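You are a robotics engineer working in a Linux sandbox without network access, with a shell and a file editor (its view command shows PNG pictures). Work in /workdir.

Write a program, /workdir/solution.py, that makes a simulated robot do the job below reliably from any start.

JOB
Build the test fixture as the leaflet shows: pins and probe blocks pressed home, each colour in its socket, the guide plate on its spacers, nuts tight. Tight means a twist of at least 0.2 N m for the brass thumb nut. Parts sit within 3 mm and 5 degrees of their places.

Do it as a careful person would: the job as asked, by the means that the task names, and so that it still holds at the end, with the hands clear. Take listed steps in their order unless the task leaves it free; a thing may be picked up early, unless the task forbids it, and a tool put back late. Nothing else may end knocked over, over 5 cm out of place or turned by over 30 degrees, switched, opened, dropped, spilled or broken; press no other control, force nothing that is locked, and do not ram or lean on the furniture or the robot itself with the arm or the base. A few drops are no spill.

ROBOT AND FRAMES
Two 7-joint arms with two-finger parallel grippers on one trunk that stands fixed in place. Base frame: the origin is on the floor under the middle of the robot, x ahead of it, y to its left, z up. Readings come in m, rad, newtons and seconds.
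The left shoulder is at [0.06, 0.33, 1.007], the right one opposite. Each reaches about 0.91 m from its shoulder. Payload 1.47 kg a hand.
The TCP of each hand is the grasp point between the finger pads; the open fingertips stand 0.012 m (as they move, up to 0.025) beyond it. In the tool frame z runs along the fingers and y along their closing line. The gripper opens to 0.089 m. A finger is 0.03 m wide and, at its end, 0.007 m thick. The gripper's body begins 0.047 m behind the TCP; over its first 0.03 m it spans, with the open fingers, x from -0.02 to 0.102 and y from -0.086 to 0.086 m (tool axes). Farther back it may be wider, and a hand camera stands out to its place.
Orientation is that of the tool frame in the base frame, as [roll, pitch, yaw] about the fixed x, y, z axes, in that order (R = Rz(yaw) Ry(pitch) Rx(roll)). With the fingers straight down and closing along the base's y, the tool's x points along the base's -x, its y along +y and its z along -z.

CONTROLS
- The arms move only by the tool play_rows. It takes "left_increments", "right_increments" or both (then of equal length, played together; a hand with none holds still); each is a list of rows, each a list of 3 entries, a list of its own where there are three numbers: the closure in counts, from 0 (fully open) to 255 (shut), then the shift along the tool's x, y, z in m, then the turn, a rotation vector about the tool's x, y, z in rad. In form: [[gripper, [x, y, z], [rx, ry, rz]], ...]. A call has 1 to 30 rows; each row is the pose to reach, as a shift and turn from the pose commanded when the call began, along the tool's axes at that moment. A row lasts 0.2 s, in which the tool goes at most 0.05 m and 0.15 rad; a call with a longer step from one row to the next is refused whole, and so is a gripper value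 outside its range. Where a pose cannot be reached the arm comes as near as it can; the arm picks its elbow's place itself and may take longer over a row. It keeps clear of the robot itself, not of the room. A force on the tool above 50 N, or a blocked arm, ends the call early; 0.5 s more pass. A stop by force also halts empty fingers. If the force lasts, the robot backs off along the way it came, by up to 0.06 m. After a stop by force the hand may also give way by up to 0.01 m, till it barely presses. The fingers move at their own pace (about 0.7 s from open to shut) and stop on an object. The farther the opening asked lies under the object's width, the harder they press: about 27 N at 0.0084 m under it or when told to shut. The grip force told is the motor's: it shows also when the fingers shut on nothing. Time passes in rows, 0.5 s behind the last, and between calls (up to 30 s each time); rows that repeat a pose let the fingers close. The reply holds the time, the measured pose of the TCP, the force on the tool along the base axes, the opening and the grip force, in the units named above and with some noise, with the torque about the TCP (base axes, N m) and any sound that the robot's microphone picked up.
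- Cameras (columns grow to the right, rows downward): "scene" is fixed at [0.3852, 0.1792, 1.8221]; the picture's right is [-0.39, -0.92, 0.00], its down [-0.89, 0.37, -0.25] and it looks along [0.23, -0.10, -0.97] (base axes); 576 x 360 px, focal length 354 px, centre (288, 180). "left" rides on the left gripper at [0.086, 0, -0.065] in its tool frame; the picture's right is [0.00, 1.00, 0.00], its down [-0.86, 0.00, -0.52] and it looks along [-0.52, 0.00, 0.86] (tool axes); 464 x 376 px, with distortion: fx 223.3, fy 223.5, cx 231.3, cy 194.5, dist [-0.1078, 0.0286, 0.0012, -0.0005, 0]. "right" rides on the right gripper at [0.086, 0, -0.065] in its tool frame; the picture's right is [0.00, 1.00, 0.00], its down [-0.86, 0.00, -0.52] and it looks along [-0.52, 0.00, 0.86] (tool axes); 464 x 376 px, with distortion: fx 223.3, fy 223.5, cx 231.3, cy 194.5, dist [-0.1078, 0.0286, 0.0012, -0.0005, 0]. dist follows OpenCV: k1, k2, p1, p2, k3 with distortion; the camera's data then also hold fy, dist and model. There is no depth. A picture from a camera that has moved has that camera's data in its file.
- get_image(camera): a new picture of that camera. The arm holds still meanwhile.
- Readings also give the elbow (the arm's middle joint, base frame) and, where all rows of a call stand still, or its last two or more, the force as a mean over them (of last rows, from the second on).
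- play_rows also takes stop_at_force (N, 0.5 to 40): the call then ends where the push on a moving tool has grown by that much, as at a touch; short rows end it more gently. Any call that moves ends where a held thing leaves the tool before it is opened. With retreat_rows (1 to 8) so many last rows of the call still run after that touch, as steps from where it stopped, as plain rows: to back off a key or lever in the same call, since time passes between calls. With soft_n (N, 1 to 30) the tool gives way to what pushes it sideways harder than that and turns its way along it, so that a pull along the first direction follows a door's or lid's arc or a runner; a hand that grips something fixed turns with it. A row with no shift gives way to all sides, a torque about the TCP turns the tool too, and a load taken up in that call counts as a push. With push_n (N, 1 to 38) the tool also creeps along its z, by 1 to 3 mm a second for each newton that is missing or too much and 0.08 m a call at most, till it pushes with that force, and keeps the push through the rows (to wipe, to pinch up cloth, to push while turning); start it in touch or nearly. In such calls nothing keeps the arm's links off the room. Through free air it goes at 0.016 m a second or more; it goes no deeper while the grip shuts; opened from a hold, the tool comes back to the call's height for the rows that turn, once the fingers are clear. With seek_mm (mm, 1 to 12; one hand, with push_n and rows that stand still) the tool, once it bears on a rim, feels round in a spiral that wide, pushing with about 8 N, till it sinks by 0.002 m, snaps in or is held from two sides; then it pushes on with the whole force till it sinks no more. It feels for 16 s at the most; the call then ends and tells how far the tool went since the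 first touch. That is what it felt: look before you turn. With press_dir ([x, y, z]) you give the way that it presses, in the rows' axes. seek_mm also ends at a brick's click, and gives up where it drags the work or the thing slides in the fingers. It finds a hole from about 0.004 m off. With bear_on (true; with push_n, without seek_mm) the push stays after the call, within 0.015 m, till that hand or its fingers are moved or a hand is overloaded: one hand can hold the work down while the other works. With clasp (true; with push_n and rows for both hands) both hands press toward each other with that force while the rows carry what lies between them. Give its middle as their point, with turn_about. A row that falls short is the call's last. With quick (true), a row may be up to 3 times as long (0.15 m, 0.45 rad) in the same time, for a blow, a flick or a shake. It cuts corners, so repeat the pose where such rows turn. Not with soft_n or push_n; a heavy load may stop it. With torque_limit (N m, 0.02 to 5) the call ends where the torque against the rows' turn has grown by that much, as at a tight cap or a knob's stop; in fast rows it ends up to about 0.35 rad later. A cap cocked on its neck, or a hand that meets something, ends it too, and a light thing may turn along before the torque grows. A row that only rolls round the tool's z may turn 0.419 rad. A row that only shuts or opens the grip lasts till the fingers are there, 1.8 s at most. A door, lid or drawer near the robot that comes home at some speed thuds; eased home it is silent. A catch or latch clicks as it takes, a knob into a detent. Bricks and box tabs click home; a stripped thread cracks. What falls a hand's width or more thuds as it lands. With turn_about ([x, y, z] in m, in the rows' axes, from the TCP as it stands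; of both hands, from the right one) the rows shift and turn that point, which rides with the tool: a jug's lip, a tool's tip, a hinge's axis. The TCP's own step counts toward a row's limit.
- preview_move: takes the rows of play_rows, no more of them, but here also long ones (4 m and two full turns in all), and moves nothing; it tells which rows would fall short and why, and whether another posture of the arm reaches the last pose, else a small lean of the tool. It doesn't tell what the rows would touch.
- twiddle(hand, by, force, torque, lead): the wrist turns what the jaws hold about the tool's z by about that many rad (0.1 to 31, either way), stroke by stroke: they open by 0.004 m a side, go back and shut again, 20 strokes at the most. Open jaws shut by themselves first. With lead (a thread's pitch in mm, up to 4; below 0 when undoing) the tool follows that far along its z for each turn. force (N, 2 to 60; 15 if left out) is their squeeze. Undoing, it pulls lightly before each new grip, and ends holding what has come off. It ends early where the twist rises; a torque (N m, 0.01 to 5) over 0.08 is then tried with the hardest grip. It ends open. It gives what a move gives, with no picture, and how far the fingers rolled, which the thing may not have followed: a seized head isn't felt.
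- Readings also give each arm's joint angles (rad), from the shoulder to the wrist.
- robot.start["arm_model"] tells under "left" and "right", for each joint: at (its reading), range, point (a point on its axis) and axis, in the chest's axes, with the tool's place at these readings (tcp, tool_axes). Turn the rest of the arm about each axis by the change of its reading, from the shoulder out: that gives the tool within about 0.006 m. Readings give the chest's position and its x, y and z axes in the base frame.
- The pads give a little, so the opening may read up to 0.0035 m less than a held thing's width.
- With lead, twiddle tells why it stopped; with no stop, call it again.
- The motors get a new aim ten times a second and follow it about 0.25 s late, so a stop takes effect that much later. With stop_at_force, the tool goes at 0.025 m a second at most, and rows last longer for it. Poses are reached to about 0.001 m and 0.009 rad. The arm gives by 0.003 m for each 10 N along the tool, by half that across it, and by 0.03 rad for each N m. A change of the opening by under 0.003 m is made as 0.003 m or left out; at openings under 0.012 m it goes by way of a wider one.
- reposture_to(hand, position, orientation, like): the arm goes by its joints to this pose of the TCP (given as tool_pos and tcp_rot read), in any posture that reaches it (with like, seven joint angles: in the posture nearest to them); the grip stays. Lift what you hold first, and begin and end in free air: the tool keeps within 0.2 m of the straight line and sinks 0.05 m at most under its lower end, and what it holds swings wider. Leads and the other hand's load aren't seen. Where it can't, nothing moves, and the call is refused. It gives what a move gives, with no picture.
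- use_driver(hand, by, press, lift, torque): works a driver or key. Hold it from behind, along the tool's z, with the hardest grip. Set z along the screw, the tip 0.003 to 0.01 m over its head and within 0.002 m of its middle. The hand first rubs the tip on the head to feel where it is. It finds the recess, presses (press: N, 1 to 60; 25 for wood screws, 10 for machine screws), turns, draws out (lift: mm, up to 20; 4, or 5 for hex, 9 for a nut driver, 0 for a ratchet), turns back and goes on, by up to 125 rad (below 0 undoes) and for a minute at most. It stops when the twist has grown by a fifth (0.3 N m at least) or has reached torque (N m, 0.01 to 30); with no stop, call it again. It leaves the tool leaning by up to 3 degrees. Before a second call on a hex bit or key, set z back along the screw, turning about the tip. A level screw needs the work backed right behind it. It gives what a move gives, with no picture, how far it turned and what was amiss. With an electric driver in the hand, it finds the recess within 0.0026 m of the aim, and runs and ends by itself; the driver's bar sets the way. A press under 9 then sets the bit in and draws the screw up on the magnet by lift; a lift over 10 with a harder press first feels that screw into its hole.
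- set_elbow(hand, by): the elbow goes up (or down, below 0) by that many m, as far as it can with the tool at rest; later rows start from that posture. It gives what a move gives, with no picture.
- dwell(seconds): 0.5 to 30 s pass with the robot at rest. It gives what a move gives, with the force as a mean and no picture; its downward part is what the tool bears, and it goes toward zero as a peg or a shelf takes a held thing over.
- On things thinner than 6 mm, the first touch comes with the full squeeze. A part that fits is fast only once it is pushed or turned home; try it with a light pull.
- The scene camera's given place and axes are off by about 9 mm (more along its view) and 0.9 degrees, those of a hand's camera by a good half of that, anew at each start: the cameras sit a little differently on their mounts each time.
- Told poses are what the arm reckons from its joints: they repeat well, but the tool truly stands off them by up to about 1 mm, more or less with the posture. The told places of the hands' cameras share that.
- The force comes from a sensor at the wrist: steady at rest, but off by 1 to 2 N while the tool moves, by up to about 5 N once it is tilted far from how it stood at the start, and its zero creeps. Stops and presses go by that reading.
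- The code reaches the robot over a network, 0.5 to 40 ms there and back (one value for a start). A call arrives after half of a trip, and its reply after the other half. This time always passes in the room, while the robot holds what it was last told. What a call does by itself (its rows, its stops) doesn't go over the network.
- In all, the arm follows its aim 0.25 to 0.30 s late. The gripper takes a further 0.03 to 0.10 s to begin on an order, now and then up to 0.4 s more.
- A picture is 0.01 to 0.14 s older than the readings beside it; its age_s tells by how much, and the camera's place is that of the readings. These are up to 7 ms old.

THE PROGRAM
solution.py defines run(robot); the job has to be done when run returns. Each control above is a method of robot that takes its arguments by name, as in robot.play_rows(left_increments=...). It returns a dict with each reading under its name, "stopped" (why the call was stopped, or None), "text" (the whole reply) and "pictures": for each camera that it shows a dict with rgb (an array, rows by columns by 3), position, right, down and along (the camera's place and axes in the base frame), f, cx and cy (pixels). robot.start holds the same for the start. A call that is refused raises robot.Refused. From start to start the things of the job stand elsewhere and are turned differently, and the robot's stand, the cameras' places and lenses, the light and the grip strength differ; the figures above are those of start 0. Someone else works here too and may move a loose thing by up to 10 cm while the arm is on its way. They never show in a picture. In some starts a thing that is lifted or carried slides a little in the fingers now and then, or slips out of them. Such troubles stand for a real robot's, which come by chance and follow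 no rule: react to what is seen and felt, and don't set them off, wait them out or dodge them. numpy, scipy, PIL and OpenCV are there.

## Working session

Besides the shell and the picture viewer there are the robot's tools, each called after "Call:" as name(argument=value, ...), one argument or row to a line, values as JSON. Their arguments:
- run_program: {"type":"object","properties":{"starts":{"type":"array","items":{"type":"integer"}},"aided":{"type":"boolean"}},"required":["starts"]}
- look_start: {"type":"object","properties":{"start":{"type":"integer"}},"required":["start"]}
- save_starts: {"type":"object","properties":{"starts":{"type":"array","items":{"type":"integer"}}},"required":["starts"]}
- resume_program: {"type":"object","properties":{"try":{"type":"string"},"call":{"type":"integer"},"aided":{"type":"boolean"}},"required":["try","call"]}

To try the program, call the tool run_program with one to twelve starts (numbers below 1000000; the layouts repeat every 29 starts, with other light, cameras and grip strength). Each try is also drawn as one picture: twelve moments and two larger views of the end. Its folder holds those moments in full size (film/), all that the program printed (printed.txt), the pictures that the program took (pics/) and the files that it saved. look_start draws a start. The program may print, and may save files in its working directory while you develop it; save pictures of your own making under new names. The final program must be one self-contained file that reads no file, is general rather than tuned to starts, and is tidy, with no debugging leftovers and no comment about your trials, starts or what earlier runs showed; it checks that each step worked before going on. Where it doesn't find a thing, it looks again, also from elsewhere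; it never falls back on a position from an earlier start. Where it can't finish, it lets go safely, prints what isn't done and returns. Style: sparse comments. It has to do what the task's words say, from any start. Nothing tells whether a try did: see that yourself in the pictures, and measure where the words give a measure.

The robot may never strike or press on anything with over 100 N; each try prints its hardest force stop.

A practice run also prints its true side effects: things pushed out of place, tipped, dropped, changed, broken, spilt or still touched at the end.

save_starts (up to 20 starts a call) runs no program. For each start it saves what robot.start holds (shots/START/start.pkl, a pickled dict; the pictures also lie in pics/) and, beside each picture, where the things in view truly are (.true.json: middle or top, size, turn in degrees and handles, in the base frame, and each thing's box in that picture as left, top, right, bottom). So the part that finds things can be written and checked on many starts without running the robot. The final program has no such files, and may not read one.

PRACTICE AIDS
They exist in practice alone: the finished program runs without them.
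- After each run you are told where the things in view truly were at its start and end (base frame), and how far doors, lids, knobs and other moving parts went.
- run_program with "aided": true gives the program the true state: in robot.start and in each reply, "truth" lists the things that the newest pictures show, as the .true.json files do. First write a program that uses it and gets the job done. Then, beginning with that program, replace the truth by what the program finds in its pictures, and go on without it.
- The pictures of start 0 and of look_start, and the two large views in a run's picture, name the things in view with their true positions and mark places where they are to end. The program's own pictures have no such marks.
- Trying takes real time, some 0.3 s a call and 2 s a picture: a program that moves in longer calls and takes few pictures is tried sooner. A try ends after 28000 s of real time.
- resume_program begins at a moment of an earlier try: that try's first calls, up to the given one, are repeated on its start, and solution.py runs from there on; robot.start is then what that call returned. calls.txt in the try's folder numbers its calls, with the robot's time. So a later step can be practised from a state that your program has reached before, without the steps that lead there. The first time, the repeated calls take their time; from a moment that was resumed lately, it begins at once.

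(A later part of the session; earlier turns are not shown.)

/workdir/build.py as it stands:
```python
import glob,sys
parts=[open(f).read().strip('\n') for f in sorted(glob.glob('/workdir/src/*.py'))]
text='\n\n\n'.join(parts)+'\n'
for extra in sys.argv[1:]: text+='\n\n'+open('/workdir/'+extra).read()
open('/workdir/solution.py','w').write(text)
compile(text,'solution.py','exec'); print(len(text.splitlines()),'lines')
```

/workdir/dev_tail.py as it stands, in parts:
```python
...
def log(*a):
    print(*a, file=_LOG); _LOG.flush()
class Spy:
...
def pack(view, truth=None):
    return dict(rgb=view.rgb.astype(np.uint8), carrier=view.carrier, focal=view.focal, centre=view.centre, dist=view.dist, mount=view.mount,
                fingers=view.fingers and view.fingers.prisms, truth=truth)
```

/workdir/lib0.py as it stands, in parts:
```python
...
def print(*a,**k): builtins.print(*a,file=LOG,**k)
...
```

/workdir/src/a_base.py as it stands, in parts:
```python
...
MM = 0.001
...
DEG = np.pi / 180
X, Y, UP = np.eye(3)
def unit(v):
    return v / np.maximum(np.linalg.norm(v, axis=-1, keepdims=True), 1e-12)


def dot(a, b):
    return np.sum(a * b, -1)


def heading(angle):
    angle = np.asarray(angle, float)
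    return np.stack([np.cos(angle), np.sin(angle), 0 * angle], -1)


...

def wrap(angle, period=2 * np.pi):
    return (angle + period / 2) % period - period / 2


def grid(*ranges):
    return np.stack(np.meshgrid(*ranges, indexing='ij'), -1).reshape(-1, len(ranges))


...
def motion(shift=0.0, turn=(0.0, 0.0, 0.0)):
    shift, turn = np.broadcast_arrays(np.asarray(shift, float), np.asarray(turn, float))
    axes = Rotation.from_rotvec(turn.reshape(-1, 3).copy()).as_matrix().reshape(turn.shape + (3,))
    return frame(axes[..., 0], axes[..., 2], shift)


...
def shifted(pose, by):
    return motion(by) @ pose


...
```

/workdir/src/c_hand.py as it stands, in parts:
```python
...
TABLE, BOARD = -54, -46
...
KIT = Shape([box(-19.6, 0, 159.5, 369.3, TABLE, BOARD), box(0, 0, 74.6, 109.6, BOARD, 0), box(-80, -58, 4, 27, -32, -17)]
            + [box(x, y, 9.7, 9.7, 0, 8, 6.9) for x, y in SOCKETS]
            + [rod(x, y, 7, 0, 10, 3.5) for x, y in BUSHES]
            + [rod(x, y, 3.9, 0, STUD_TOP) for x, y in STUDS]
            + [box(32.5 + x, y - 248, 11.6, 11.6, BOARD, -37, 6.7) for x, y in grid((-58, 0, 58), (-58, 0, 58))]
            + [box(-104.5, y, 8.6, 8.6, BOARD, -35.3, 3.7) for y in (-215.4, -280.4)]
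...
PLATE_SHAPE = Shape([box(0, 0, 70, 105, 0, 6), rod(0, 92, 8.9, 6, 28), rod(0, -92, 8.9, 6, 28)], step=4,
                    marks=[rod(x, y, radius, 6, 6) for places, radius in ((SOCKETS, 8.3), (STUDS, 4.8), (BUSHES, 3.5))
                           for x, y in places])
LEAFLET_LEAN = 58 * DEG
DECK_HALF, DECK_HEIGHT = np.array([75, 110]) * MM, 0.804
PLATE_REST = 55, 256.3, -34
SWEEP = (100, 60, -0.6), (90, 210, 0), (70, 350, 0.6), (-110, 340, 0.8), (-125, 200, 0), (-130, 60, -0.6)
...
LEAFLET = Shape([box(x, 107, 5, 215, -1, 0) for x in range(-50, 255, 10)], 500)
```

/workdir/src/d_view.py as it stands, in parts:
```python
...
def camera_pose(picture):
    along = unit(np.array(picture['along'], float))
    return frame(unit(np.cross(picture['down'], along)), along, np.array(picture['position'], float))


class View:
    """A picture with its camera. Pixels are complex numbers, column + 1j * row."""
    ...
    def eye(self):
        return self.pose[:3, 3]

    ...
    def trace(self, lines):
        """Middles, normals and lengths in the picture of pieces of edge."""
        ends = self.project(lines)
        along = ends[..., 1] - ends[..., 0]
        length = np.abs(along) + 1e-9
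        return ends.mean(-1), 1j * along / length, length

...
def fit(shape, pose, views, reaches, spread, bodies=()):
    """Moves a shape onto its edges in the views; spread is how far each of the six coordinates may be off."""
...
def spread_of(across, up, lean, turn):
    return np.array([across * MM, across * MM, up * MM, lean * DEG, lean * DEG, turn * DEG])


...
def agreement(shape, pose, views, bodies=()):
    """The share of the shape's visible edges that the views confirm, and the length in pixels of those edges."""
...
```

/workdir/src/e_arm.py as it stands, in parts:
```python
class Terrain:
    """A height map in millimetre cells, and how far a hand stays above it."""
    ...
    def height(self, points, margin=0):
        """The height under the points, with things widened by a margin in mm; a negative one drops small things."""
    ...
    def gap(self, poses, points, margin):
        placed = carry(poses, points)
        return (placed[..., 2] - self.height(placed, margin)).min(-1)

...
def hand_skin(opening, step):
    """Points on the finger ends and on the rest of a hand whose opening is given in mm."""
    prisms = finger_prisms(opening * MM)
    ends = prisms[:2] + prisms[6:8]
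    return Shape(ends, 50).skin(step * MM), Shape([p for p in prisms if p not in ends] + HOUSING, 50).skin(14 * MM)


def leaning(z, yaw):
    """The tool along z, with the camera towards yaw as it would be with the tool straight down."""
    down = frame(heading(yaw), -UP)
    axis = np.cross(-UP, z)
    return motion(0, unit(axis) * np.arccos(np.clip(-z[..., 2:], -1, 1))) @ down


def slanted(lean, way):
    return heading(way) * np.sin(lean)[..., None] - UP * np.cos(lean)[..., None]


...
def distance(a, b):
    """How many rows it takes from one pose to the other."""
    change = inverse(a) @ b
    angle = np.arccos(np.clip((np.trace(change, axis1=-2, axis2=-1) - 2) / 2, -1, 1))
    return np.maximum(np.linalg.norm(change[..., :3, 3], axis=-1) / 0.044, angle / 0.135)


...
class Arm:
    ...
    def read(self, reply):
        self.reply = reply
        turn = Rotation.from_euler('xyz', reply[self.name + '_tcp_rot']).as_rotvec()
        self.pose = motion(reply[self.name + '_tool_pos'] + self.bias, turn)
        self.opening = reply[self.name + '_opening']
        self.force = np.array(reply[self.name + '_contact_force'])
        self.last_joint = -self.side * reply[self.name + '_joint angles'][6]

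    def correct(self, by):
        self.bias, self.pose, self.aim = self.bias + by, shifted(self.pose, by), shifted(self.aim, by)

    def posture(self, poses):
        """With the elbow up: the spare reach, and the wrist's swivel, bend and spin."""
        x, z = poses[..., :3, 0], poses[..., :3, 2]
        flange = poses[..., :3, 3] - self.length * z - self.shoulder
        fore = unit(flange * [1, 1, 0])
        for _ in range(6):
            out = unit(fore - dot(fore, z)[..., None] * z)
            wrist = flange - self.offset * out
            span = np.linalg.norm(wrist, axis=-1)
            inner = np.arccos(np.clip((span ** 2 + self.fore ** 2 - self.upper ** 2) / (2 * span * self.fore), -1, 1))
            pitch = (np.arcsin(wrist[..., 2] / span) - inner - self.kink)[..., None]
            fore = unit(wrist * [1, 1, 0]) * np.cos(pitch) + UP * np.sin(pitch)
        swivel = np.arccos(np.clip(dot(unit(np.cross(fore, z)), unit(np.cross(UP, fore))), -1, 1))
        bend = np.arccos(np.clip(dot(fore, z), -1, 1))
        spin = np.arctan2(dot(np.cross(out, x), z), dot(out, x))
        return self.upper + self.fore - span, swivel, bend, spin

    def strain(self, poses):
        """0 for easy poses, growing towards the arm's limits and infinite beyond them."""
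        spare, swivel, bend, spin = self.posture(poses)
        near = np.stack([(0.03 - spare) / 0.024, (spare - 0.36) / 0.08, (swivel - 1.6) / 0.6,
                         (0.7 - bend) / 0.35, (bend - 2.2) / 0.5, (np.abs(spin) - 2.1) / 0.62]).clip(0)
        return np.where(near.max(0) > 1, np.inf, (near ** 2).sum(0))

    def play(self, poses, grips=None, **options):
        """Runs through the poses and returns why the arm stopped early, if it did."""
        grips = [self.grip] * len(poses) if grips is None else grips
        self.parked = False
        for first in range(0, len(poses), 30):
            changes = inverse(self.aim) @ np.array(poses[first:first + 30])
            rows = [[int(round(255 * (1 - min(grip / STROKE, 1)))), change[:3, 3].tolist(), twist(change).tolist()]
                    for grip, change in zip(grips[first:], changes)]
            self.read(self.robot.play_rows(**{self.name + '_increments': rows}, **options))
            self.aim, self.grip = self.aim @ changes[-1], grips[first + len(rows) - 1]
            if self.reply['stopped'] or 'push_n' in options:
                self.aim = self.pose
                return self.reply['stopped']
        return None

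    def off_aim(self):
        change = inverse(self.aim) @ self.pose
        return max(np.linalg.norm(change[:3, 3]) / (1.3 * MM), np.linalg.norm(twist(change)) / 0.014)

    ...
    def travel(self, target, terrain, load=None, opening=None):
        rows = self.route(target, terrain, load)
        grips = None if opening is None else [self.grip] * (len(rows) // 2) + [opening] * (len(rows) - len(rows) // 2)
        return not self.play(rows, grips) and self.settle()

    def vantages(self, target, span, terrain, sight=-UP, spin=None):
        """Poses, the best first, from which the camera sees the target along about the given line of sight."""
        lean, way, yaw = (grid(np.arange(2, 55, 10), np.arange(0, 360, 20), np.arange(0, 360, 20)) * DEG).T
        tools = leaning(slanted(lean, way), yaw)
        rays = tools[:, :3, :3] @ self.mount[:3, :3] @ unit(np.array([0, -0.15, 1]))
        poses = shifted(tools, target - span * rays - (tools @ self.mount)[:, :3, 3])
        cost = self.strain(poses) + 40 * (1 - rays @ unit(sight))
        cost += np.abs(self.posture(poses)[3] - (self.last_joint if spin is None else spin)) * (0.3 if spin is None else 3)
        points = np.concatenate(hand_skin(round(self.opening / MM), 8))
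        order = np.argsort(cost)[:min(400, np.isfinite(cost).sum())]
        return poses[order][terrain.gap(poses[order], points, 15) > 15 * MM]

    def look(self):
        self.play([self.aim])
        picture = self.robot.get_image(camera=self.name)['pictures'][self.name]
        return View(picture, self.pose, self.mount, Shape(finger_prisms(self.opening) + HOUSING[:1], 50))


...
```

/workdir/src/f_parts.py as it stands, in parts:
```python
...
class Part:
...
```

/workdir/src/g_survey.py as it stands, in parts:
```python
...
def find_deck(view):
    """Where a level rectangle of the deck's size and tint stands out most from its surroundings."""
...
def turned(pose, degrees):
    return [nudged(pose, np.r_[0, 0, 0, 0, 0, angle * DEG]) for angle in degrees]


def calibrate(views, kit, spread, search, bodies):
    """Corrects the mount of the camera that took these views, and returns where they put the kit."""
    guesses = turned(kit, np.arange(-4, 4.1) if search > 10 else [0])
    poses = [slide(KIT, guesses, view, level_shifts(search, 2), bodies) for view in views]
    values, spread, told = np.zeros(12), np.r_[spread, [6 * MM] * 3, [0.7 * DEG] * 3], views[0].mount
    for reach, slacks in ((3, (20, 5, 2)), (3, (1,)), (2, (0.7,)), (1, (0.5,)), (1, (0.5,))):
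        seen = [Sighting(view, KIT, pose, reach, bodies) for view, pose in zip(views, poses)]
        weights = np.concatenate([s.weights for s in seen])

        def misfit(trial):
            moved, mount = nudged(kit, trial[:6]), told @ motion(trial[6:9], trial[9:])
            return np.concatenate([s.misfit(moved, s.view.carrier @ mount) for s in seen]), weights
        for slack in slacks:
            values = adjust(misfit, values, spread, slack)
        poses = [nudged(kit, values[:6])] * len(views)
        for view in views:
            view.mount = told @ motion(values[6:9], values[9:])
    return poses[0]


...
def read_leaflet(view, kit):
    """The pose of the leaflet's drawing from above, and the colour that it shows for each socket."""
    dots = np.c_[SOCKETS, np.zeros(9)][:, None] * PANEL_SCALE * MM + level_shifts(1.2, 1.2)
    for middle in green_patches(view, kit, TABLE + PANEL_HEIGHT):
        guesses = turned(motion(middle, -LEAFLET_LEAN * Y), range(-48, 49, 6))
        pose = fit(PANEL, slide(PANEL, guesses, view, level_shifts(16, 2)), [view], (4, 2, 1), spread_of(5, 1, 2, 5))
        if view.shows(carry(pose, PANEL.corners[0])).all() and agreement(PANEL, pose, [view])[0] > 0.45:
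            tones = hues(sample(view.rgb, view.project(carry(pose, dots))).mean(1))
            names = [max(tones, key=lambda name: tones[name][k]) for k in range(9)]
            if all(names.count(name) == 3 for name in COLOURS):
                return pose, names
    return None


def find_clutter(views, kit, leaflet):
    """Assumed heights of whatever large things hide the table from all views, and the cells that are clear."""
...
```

```bash
cd /workdir && python3 - <<'EOF'
import re
p='src/e_arm.py'; s=open(p).read()
a=s.index("    def vantages("); b=s.index("    def look(self):")
s=s[:a]+'''    def vantage(self, target, span, terrain, sight=-UP, apart=0.0, spin=None):
        """The cost and pose of the best view of the target from about this far, and this angle apart from a line of sight."""
        lean, way, yaw, far = grid(np.arange(2, 55, 10), np.arange(0, 360, 20), np.arange(0, 360, 20), (1, 1.25, 1.6, 2.1)).T
        tools = leaning(slanted(lean * DEG, way * DEG), yaw * DEG)
        rays = tools[:, :3, :3] @ self.mount[:3, :3] @ unit(np.array([0, -0.15, 1]))
        poses = shifted(tools, target - span * far[:, None] * rays - (tools @ self.mount)[:, :3, 3])
        cost = self.strain(poses) + 6 * np.log(far) + 20 * (angle(rays, unit(sight)) - apart) ** 2
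        cost += 10 * (angle(rays, -UP) - 0.55).clip(0) ** 2
        cost += np.abs(self.posture(poses)[3] - (self.last_joint if spin is None else spin)) * (0.5 if spin is None else 3)
        lines = target - rays[:, None] * np.arange(30, 130, 5)[:, None] * MM
        cost += 8 * (lines[..., 2] < terrain.height(lines, 8)).any(1)
        points = np.concatenate(hand_skin(round(self.opening / MM), 8))
        for batch in np.array_split(np.argsort(cost)[:np.isfinite(cost).sum()], 40):
            for index in batch[terrain.gap(poses[batch], points, 15) > 22 * MM]:
                return cost[index], poses[index]
        return np.inf, None

'''+s[b:]
s=s.replace('''    angle = np.arccos(np.clip((np.trace(change, axis1=-2, axis2=-1) - 2) / 2, -1, 1))
    return np.maximum(np.linalg.norm(change[..., :3, 3], axis=-1) / 0.044, angle / 0.135)''','''    turn = np.arccos(np.clip((np.trace(change, axis1=-2, axis2=-1) - 2) / 2, -1, 1))
    return np.maximum(np.linalg.norm(change[..., :3, 3], axis=-1) / 0.044, turn / 0.135)''')
s=s.replace('''        swivel = np.arccos(np.clip(dot(unit(np.cross(fore, z)), unit(np.cross(UP, fore))), -1, 1))
        bend = np.arccos(np.clip(dot(fore, z), -1, 1))
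''','''        swivel, bend = angle(unit(np.cross(fore, z)), unit(np.cross(UP, fore))), angle(fore, z)
''')
open(p,'w').write(s)
p='src/a_base.py'; s=open(p).read()
s=s.replace('''def heading(angle):
    angle = np.asarray(angle, float)
    return np.stack([np.cos(angle), np.sin(angle), 0 * angle], -1)
''','''def angle(a, b):
    return np.arccos(np.clip(dot(a, b), -1, 1))


def heading(yaw):
    yaw = np.asarray(yaw, float)
    return np.stack([np.cos(yaw), np.sin(yaw), 0 * yaw], -1)
''').replace('''def wrap(angle, period=2 * np.pi):
    return (angle + period / 2) % period - period / 2''','''def wrap(turn, period=2 * np.pi):
    return (turn + period / 2) % period - period / 2''')
open(p,'w').write(s)
p='src/g_survey.py'; s=open(p).read()
s=s.replace("0, 0, 0, 0, 0, angle * DEG]) for angle in degrees]","0, 0, 0, 0, 0, yaw * DEG]) for yaw in degrees]")
s=s.replace("def calibrate(views, kit, spread, search, bodies):","def calibrate(views, kit, spread, search, bodies=()):")
s=s.replace("spread_of(5, 1, 2, 5))","spread_of(5, 1, 0.3, 5))")
open(p,'w').write(s)
p='src/c_hand.py'; s=open(p).read()
s=s.replace("DECK_HALF, DECK_HEIGHT = np.array([75, 110]) * MM, 0.804","DECK_HEIGHT = 0.8")
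open(p,'w').write(s)
EOF
cat > src/h_scene.py <<'EOF'
class Unfinished(Exception):
    pass


class Scene:
    """What is known of the bench, and the looks that keep it up to date."""

    def __init__(self, robot):
        self.robot, self.arms = robot, [Arm(robot, 'left'), Arm(robot, 'right')]
        self.kit = self.plate = self.leaflet = self.colours = self.clutter = self.clear = None
        self.loose, self.fitted, self.unclear = [], [], []

    def at(self, x, y, z):
        return self.kit @ motion(np.array([x, y, z]) * MM)

    def bodies(self, without=()):
        large = [(KIT, self.kit), (PLATE_SHAPE, self.plate), (LEAFLET, self.leaflet)]
        small = [(part.shape, part.pose) for part in self.loose + self.fitted if part not in without]
        return [body for body in large + small if body[1] is not None]

    def terrain(self, without=()):
        return None if self.kit is None else Terrain(self.kit, self.bodies(without), self.clutter)

    def park(self, arm):
        if not arm.parked:
            arm.travel(shifted(leaning(-UP, arm.side * 0.8), arm.shoulder + [0.17, arm.side * 0.17, 0.05]), self.terrain())
            arm.parked = True

    def use(self, arm):
        for other in self.arms:
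            if other is not arm:
                self.park(other)

    def look_at(self, arms, target, span, **wishes):
        """Takes a picture of the target with the arm that is placed best, and returns that arm and its view."""
        terrain = self.terrain()
        options = [(*arm.vantage(target, span, terrain, **wishes), arm) for arm in arms]
        _, pose, arm = min(options, key=lambda option: option[0] + 1.5 * option[2].parked)
        if pose is not None:
            self.use(arm)
            arm.travel(pose, terrain)
        return arm, arm.look()

    def overview(self):
        for arm in sorted(self.arms, key=lambda a: -a.side * a.pose[1, 3]):
            self.park(arm)
        picture = self.robot.get_image(camera='scene')['pictures']['scene']
        return View(picture, camera_pose(picture), np.eye(4))

    def sweep(self, arm):
        return [self.look_at([arm], self.at(x, arm.side * y, BOARD)[:3, 3], 0.26, spin=spin)[1] for x, y, spin in SWEEP]

    def register(self, view, bodies=()):
        """Shifts a view so that it shows the kit where it is known to be, and returns the shift."""
        shift = (self.kit - fit(KIT, self.kit, [view], (3, 2, 1), spread_of(1, 0.6, 0.001, 0.001), bodies))[:3, 3]
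        view.carrier = shifted(view.carrier, shift)
        return shift

    def acquaint(self, arm, first):
        """Calibrates an arm's camera on the kit, and returns its views of that arm's half of the bench."""
        views = [self.look_at([arm], self.kit[:3, 3], 0.26, spin=-1.7)[1]]
        kit = find_deck(views[0])
        if kit is None:
            return None
        views += [self.look_at([arm], kit[:3, 3], 0.2, apart=0.6, spin=spin)[1] for spin in (-1.7, 0, 1.7)]
        kit = calibrate(views, kit, spread_of(20, 8, 0.1, 4), 30)
        if agreement(KIT, kit, views)[0] < 0.4:
            return None
        self.kit = kit if first else self.kit
        arm.mount = views[0].mount
        views += self.sweep(arm)
        kit = calibrate(views, kit, spread_of(3, 3, 0.1, 1), 4)
        self.kit = kit if first else self.kit
        arm.mount = views[0].mount
        arm.correct((self.kit - kit)[:3, 3])
        for view in views:
            view.carrier = shifted(view.carrier, (self.kit - kit)[:3, 3])
            self.register(view)
        return views[3:]
EOF
cat > dev_survey.py <<'EOF'
def run(robot):
    spy = Spy(robot); seen = {}
    look = Arm.look
    def spied(arm):
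        v = look(arm); v.truth = spy.truth; v.arm = arm.name
        log('   look', arm.name, 'posture', np.round(arm.posture(arm.pose), 2), 'last', arm.last_joint, 'off', arm.off_aim())
        for t in spy.truth: seen[(t['name'], tuple(np.round(t['centre'], 2)))] = t
        return v
    Arm.look = spied
    scene = Scene(spy)
    wide = scene.overview(); wide.truth = robot.start.get('truth'); wide.arm = None
    for t in spy.truth: seen[(t['name'], tuple(np.round(t['centre'], 2)))] = t
    scene.kit = find_deck(wide)
    views = scene.acquaint(scene.arms[0], True) + scene.acquaint(scene.arms[1], False)
    calibrate([wide], scene.kit, spread_of(.01, .01, .001, .001), 60)
    tr = list(seen.values())
    for y in (-80, -220):
        arm, v = scene.look_at(scene.arms[1:], scene.at(200, y, -20)[:3, 3], 0.33, sight=np.array([0.6, 0, -0.8]))
        scene.register(v); views.append(v)
    r = next((r for v in views[::-1] if (r := read_leaflet(v, scene.kit))), None)
    scene.leaflet = r and r[0]
    scene.clutter, scene.clear = find_clutter([wide] + views, scene.kit, scene.leaflet)
    P = [t for t in tr if 'plate' in t['name']][0]
    scene.plate = scene.at(*PLATE_REST)
    small = [t for t in tr if t['name'].split()[-1] in ('pin', 'block', 'spacer', 'nut')]
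    scene.loose = [Part('nut', motion(np.array(t['centre']) + [0, 0, .006])) for t in small]
    blocks = sorted([t for t in small if 'block' in t['name']], key=lambda t: -abs(t['tilt'] - 90))
    targets = [t for t in small if 'pin' in t['name']] + blocks[:2] + [b for b in blocks[2:] if 'blue' in b['name']][:1]
    targets += sorted([t for t in small if 'spacer' in t['name']], key=lambda t: -abs((t['tilt'] + 90) % 180 - 90))[:1]
    close = []
    for t in sorted(targets, key=lambda t: t['centre'][1]):
        c = np.array(t['centre'])
        arm, a = scene.look_at(scene.arms, c, 0.14, apart=0.35)
        arm, b = scene.look_at([arm], c, 0.14, sight=c - a.eye, apart=0.7)
        log('   close', t['name'], np.linalg.norm(a.eye - c), np.linalg.norm(b.eye - c), angle(unit(a.eye - c), unit(b.eye - c)) / DEG)
        close.append((t, [dict(pack(v, v.truth), arm=v.arm) for v in (a, b)]))
    _pickle.dump(dict(wide=pack(wide, wide.truth), views=[dict(pack(v, v.truth), arm=v.arm) for v in views], kit=scene.kit, close=close, truth=tr, leaflet=r,
                      start={k: v for k, v in robot.start.items() if k != 'pictures'}), open('survey.pkl', 'wb'))
    print('kit err', np.round((scene.kit[:3, 3] - np.r_[np.array(P['centre'][:2]) - [.055, .2563], .804]) * 1e3, 1), 'bias', np.round(scene.arms[1].bias * 1e3, 1), r and ''.join(c[0] for c in r[1]), 't', round(spy.t), 'real', round(_time.time() - spy.t0))
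EOF
python3 build.py dev_tail.py dev_survey.py
```

```text
1012 lines
```

Call:
run_program(
  starts=[12,13],
  aided=true,
)

```text
start 12: the program crashed; ended at 201 s after 95 calls; force stops 0; side effects: none; picture: runs/022_start12/film.png
truly, at the start (base frame, m): green guide plate middle [0.7, 0.186, 0.784], turned -90.0 degrees; white spacer middle [0.555, 0.321, 0.766], turned -2.0 degrees; white spacer middle [0.466, 0.317, 0.766], turned 109.0 degrees; white spacer middle [0.508, 0.163, 0.774], turned -166.0 degrees; white spacer middle [0.474, 0.245, 0.774], turned -111.0 degrees; blue probe block middle [0.463, -0.255, 0.767], turned 165.0 degrees; red probe block middle [0.592, -0.362, 0.767], turned -161.0 degrees; blue probe block middle [0.572, -0.255, 0.767], turned -72.0 degrees; yellow probe block middle [0.623, -0.207, 0.767], turned 36.0 degrees; blue probe block middle [0.672, -0.226, 0.767], turned 158.0 degrees; red probe block middle [0.78, -0.166, 0.767], turned -120.0 degrees; red probe block middle [0.72, -0.425, 0.767], turned -13.0 degrees; yellow probe block middle [0.803, -0.404, 0.759], turned 70.0 degrees; yellow probe block middle [0.6, -0.45, 0.763], turned -58.0 degrees; tooling pin middle [0.631, -0.288, 0.765], turned 141.0 degrees; tooling pin middle [0.508, -0.298, 0.765], turned 7.0 degrees
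truly, at the end (base frame, m): green guide plate middle [0.7, 0.186, 0.784], turned -90.0 degrees; white spacer middle [0.555, 0.321, 0.766], turned -2.0 degrees; white spacer middle [0.466, 0.317, 0.766], turned 109.0 degrees; white spacer middle [0.508, 0.163, 0.774], turned -166.0 degrees; white spacer middle [0.474, 0.245, 0.774], turned -111.0 degrees; blue probe block middle [0.463, -0.255, 0.767], turned 165.0 degrees; red probe block middle [0.592, -0.362, 0.767], turned -161.0 degrees; blue probe block middle [0.572, -0.255, 0.767], turned -72.0 degrees; yellow probe block middle [0.623, -0.207, 0.767], turned 36.0 degrees; blue probe block middle [0.672, -0.226, 0.767], turned 158.0 degrees; red probe block middle [0.78, -0.166, 0.767], turned -120.0 degrees; red probe block middle [0.72, -0.425, 0.767], turned -13.0 degrees; yellow probe block middle [0.803, -0.404, 0.759], turned 70.0 degrees; yellow probe block middle [0.6, -0.45, 0.763], turned -58.0 degrees; tooling pin middle [0.631, -0.288, 0.765], turned 141.0 degrees; tooling pin middle [0.508, -0.298, 0.765], turned 7.0 degrees
Traceback (most recent call last):
  File "solution.py", line 1006, in run
    arm, a = scene.look_at(scene.arms, c, 0.14, apart=0.35)
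             ~~~~~~~~~~~~~^^^^^^^^^^^^^^^^^^^^^^^^^^^^^^^^^
  File "solution.py", line 909, in look_at
    arm.travel(pose, terrain)
    ~~~~~~~~~~^^^^^^^^^^^^^^^
  File "solution.py", line 582, in travel
    return not self.play(rows, grips) and self.settle()
               ~~~~~~~~~^^^^^^^^^^^^^
  File "solution.py", line 524, in play
    rows = [[int(round(255 * (1 - min(grip / STROKE, 1)))), change[:3, 3].tolist(), twist(change).tolist()]
                                                                                    ~~~~~^^^^^^^^
  File "solution.py", line 74, in twist
    return Rotation.from_matrix(pose[..., :3, :3]).as_rotvec()
           ~~~~~~~~~~~~~~~~~~~~^^^^^^^^^^^^^^^^^^^
  File "scipy/spatial/transform/_rotation.pyx", line 1143, in scipy.spatial.transform._rotation.Rotation.from_matrix
ValueError: Non-positive determinant (left-handed or null coordinate frame) in rotation matrix 0: [[0. 0. 0.]
 [0. 0. 0.]
 [0. 0. 0.]].

start 13: the program ran to its end; ended at 153 s after 109 calls; force stops 0; side effects: none; picture: runs/022_start13/film.png
truly, at the start (base frame, m): green guide plate middle [0.6, 0.186, 0.784], turned -90.0 degrees; white spacer middle [0.467, 0.173, 0.774], turned 13.0 degrees; white spacer middle [0.664, -0.013, 0.774], turned 148.0 degrees; white spacer middle [0.385, 0.021, 0.774], turned -63.0 degrees; white spacer middle [0.396, -0.201, 0.774], turned -108.0 degrees; blue probe block middle [0.544, -0.238, 0.767], turned -88.0 degrees; red probe block middle [0.407, -0.281, 0.767], turned -67.0 degrees; blue probe block middle [0.655, -0.353, 0.767], turned -61.0 degrees; yellow probe block middle [0.404, -0.421, 0.767], turned -44.0 degrees; blue probe block middle [0.481, -0.433, 0.767], turned 174.0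 degrees; red probe block middle [0.662, -0.234, 0.767], turned -121.0 degrees; red probe block middle [0.444, -0.308, 0.767], turned -166.0 degrees; yellow probe block middle [0.525, -0.452, 0.759], turned 14.0 degrees; yellow probe block middle [0.707, -0.392, 0.759], turned 27.0 degrees; tooling pin middle [0.647, -0.448, 0.757], turned 15.0 degrees; tooling pin middle [0.344, -0.223, 0.757], turned 103.0 degrees
truly, at the end (base frame, m): green guide plate middle [0.6, 0.186, 0.784], turned -90.0 degrees; white spacer middle [0.467, 0.173, 0.774], turned 13.0 degrees; white spacer middle [0.664, -0.013, 0.774], turned 148.0 degrees; white spacer middle [0.385, 0.021, 0.774], turned -63.0 degrees; white spacer middle [0.396, -0.201, 0.774], turned -108.0 degrees; blue probe block middle [0.544, -0.238, 0.767], turned -88.0 degrees; red probe block middle [0.407, -0.281, 0.767], turned -67.0 degrees; blue probe block middle [0.655, -0.353, 0.767], turned -61.0 degrees; yellow probe block middle [0.404, -0.421, 0.767], turned -44.0 degrees; blue probe block middle [0.481, -0.433, 0.767], turned 174.0 degrees; red probe block middle [0.662, -0.234, 0.767], turned -121.0 degrees; red probe block middle [0.444, -0.308, 0.767], turned -166.0 degrees; yellow probe block middle [0.525, -0.452, 0.759], turned 14.0 degrees; yellow probe block middle [0.707, -0.392, 0.759], turned 27.0 degrees; tooling pin middle [0.647, -0.448, 0.757], turned 15.0 degrees; tooling pin middle [0.344, -0.223, 0.757], turned 103.0 degrees
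kit err [ 0.   0.5 -0.4] bias [ 0.2  0.1 -0.2] brbybrryy t 153 real 159
```

```bash
cd /workdir && python3 - <<'EOF'
p='src/e_arm.py'; s=open(p).read()
s=s.replace("self.aim, self.grip = self.aim @ changes[-1], grips[first + len(rows) - 1]","self.aim, self.grip = poses[first + len(rows) - 1], grips[first + len(rows) - 1]")
open(p,'w').write(s)
EOF
python3 build.py dev_tail.py dev_survey.py; grep -h "close\|look " runs/022_start13/log.txt | cut -c1-110 | tail -22
```

```text
1012 lines
   look right posture [0.39 0.07 0.77 0.08] last 0.325 off 0.22711560802023723
   look right posture [ 0.39  0.43  0.65 -0.68] last -0.284 off 0.3043850109778696
   look right posture [ 0.21  0.53  0.56 -2.32] last -1.787 off 0.520920916887219
   look right posture [ 0.19  0.61  0.74 -2.26] last -1.765 off 0.19996529984844058
   look right posture [ 0.2   0.3   0.62 -0.5 ] last -0.185 off 0.7385900833992617
   look right posture [0.16 0.26 0.68 1.36] last 1.649 off 0.320487397455396
   close tooling pin 0.14015930238338203 0.14033961417463342 34.21798642863314
   look right posture [0.03 0.21 1.48 1.57] last 1.805 off 0.7069742773872822
   look right posture [0.11 0.26 0.93 1.87] last 2.32 off 0.5947992326397299
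   close blue probe block 0.14011768926487025 0.14071010863230368 39.73325833961926
   look right posture [0.28 0.05 0.9  2.25] last 2.499 off 0.4227951519915356
   look right posture [0.2  0.09 1.32 1.52] last 1.963 off 0.7680968295687095
   close red probe block 0.14036957208609718 0.14016069178867233 33.391511133070175
   look right posture [0.17 0.25 0.93 2.09] last 2.531 off 0.46377241610014824
   look right posture [0.26 1.   0.58 2.29] last 2.772 off 0.45723133362242285
   close blue probe block 0.13684230992518112 0.14042982918021593 35.73220982643936
   look right posture [0.36 0.13 0.8  1.7 ] last 1.874 off 0.7778040361251146
   look right posture [0.32 0.37 1.08 1.  ] last 0.949 off 0.4676609046550546
   close tooling pin 0.13943851170574592 0.139554465361563 40.572085913502
   look right posture [0.11 0.01 0.92 0.94] last 0.674 off 0.883167422849254
   look right posture [0.08 0.58 1.19 0.73] last 0.417 off 0.8862908819375986
   close white spacer 0.14072852235820404 0.14064736688306181 43.77747724086863
```

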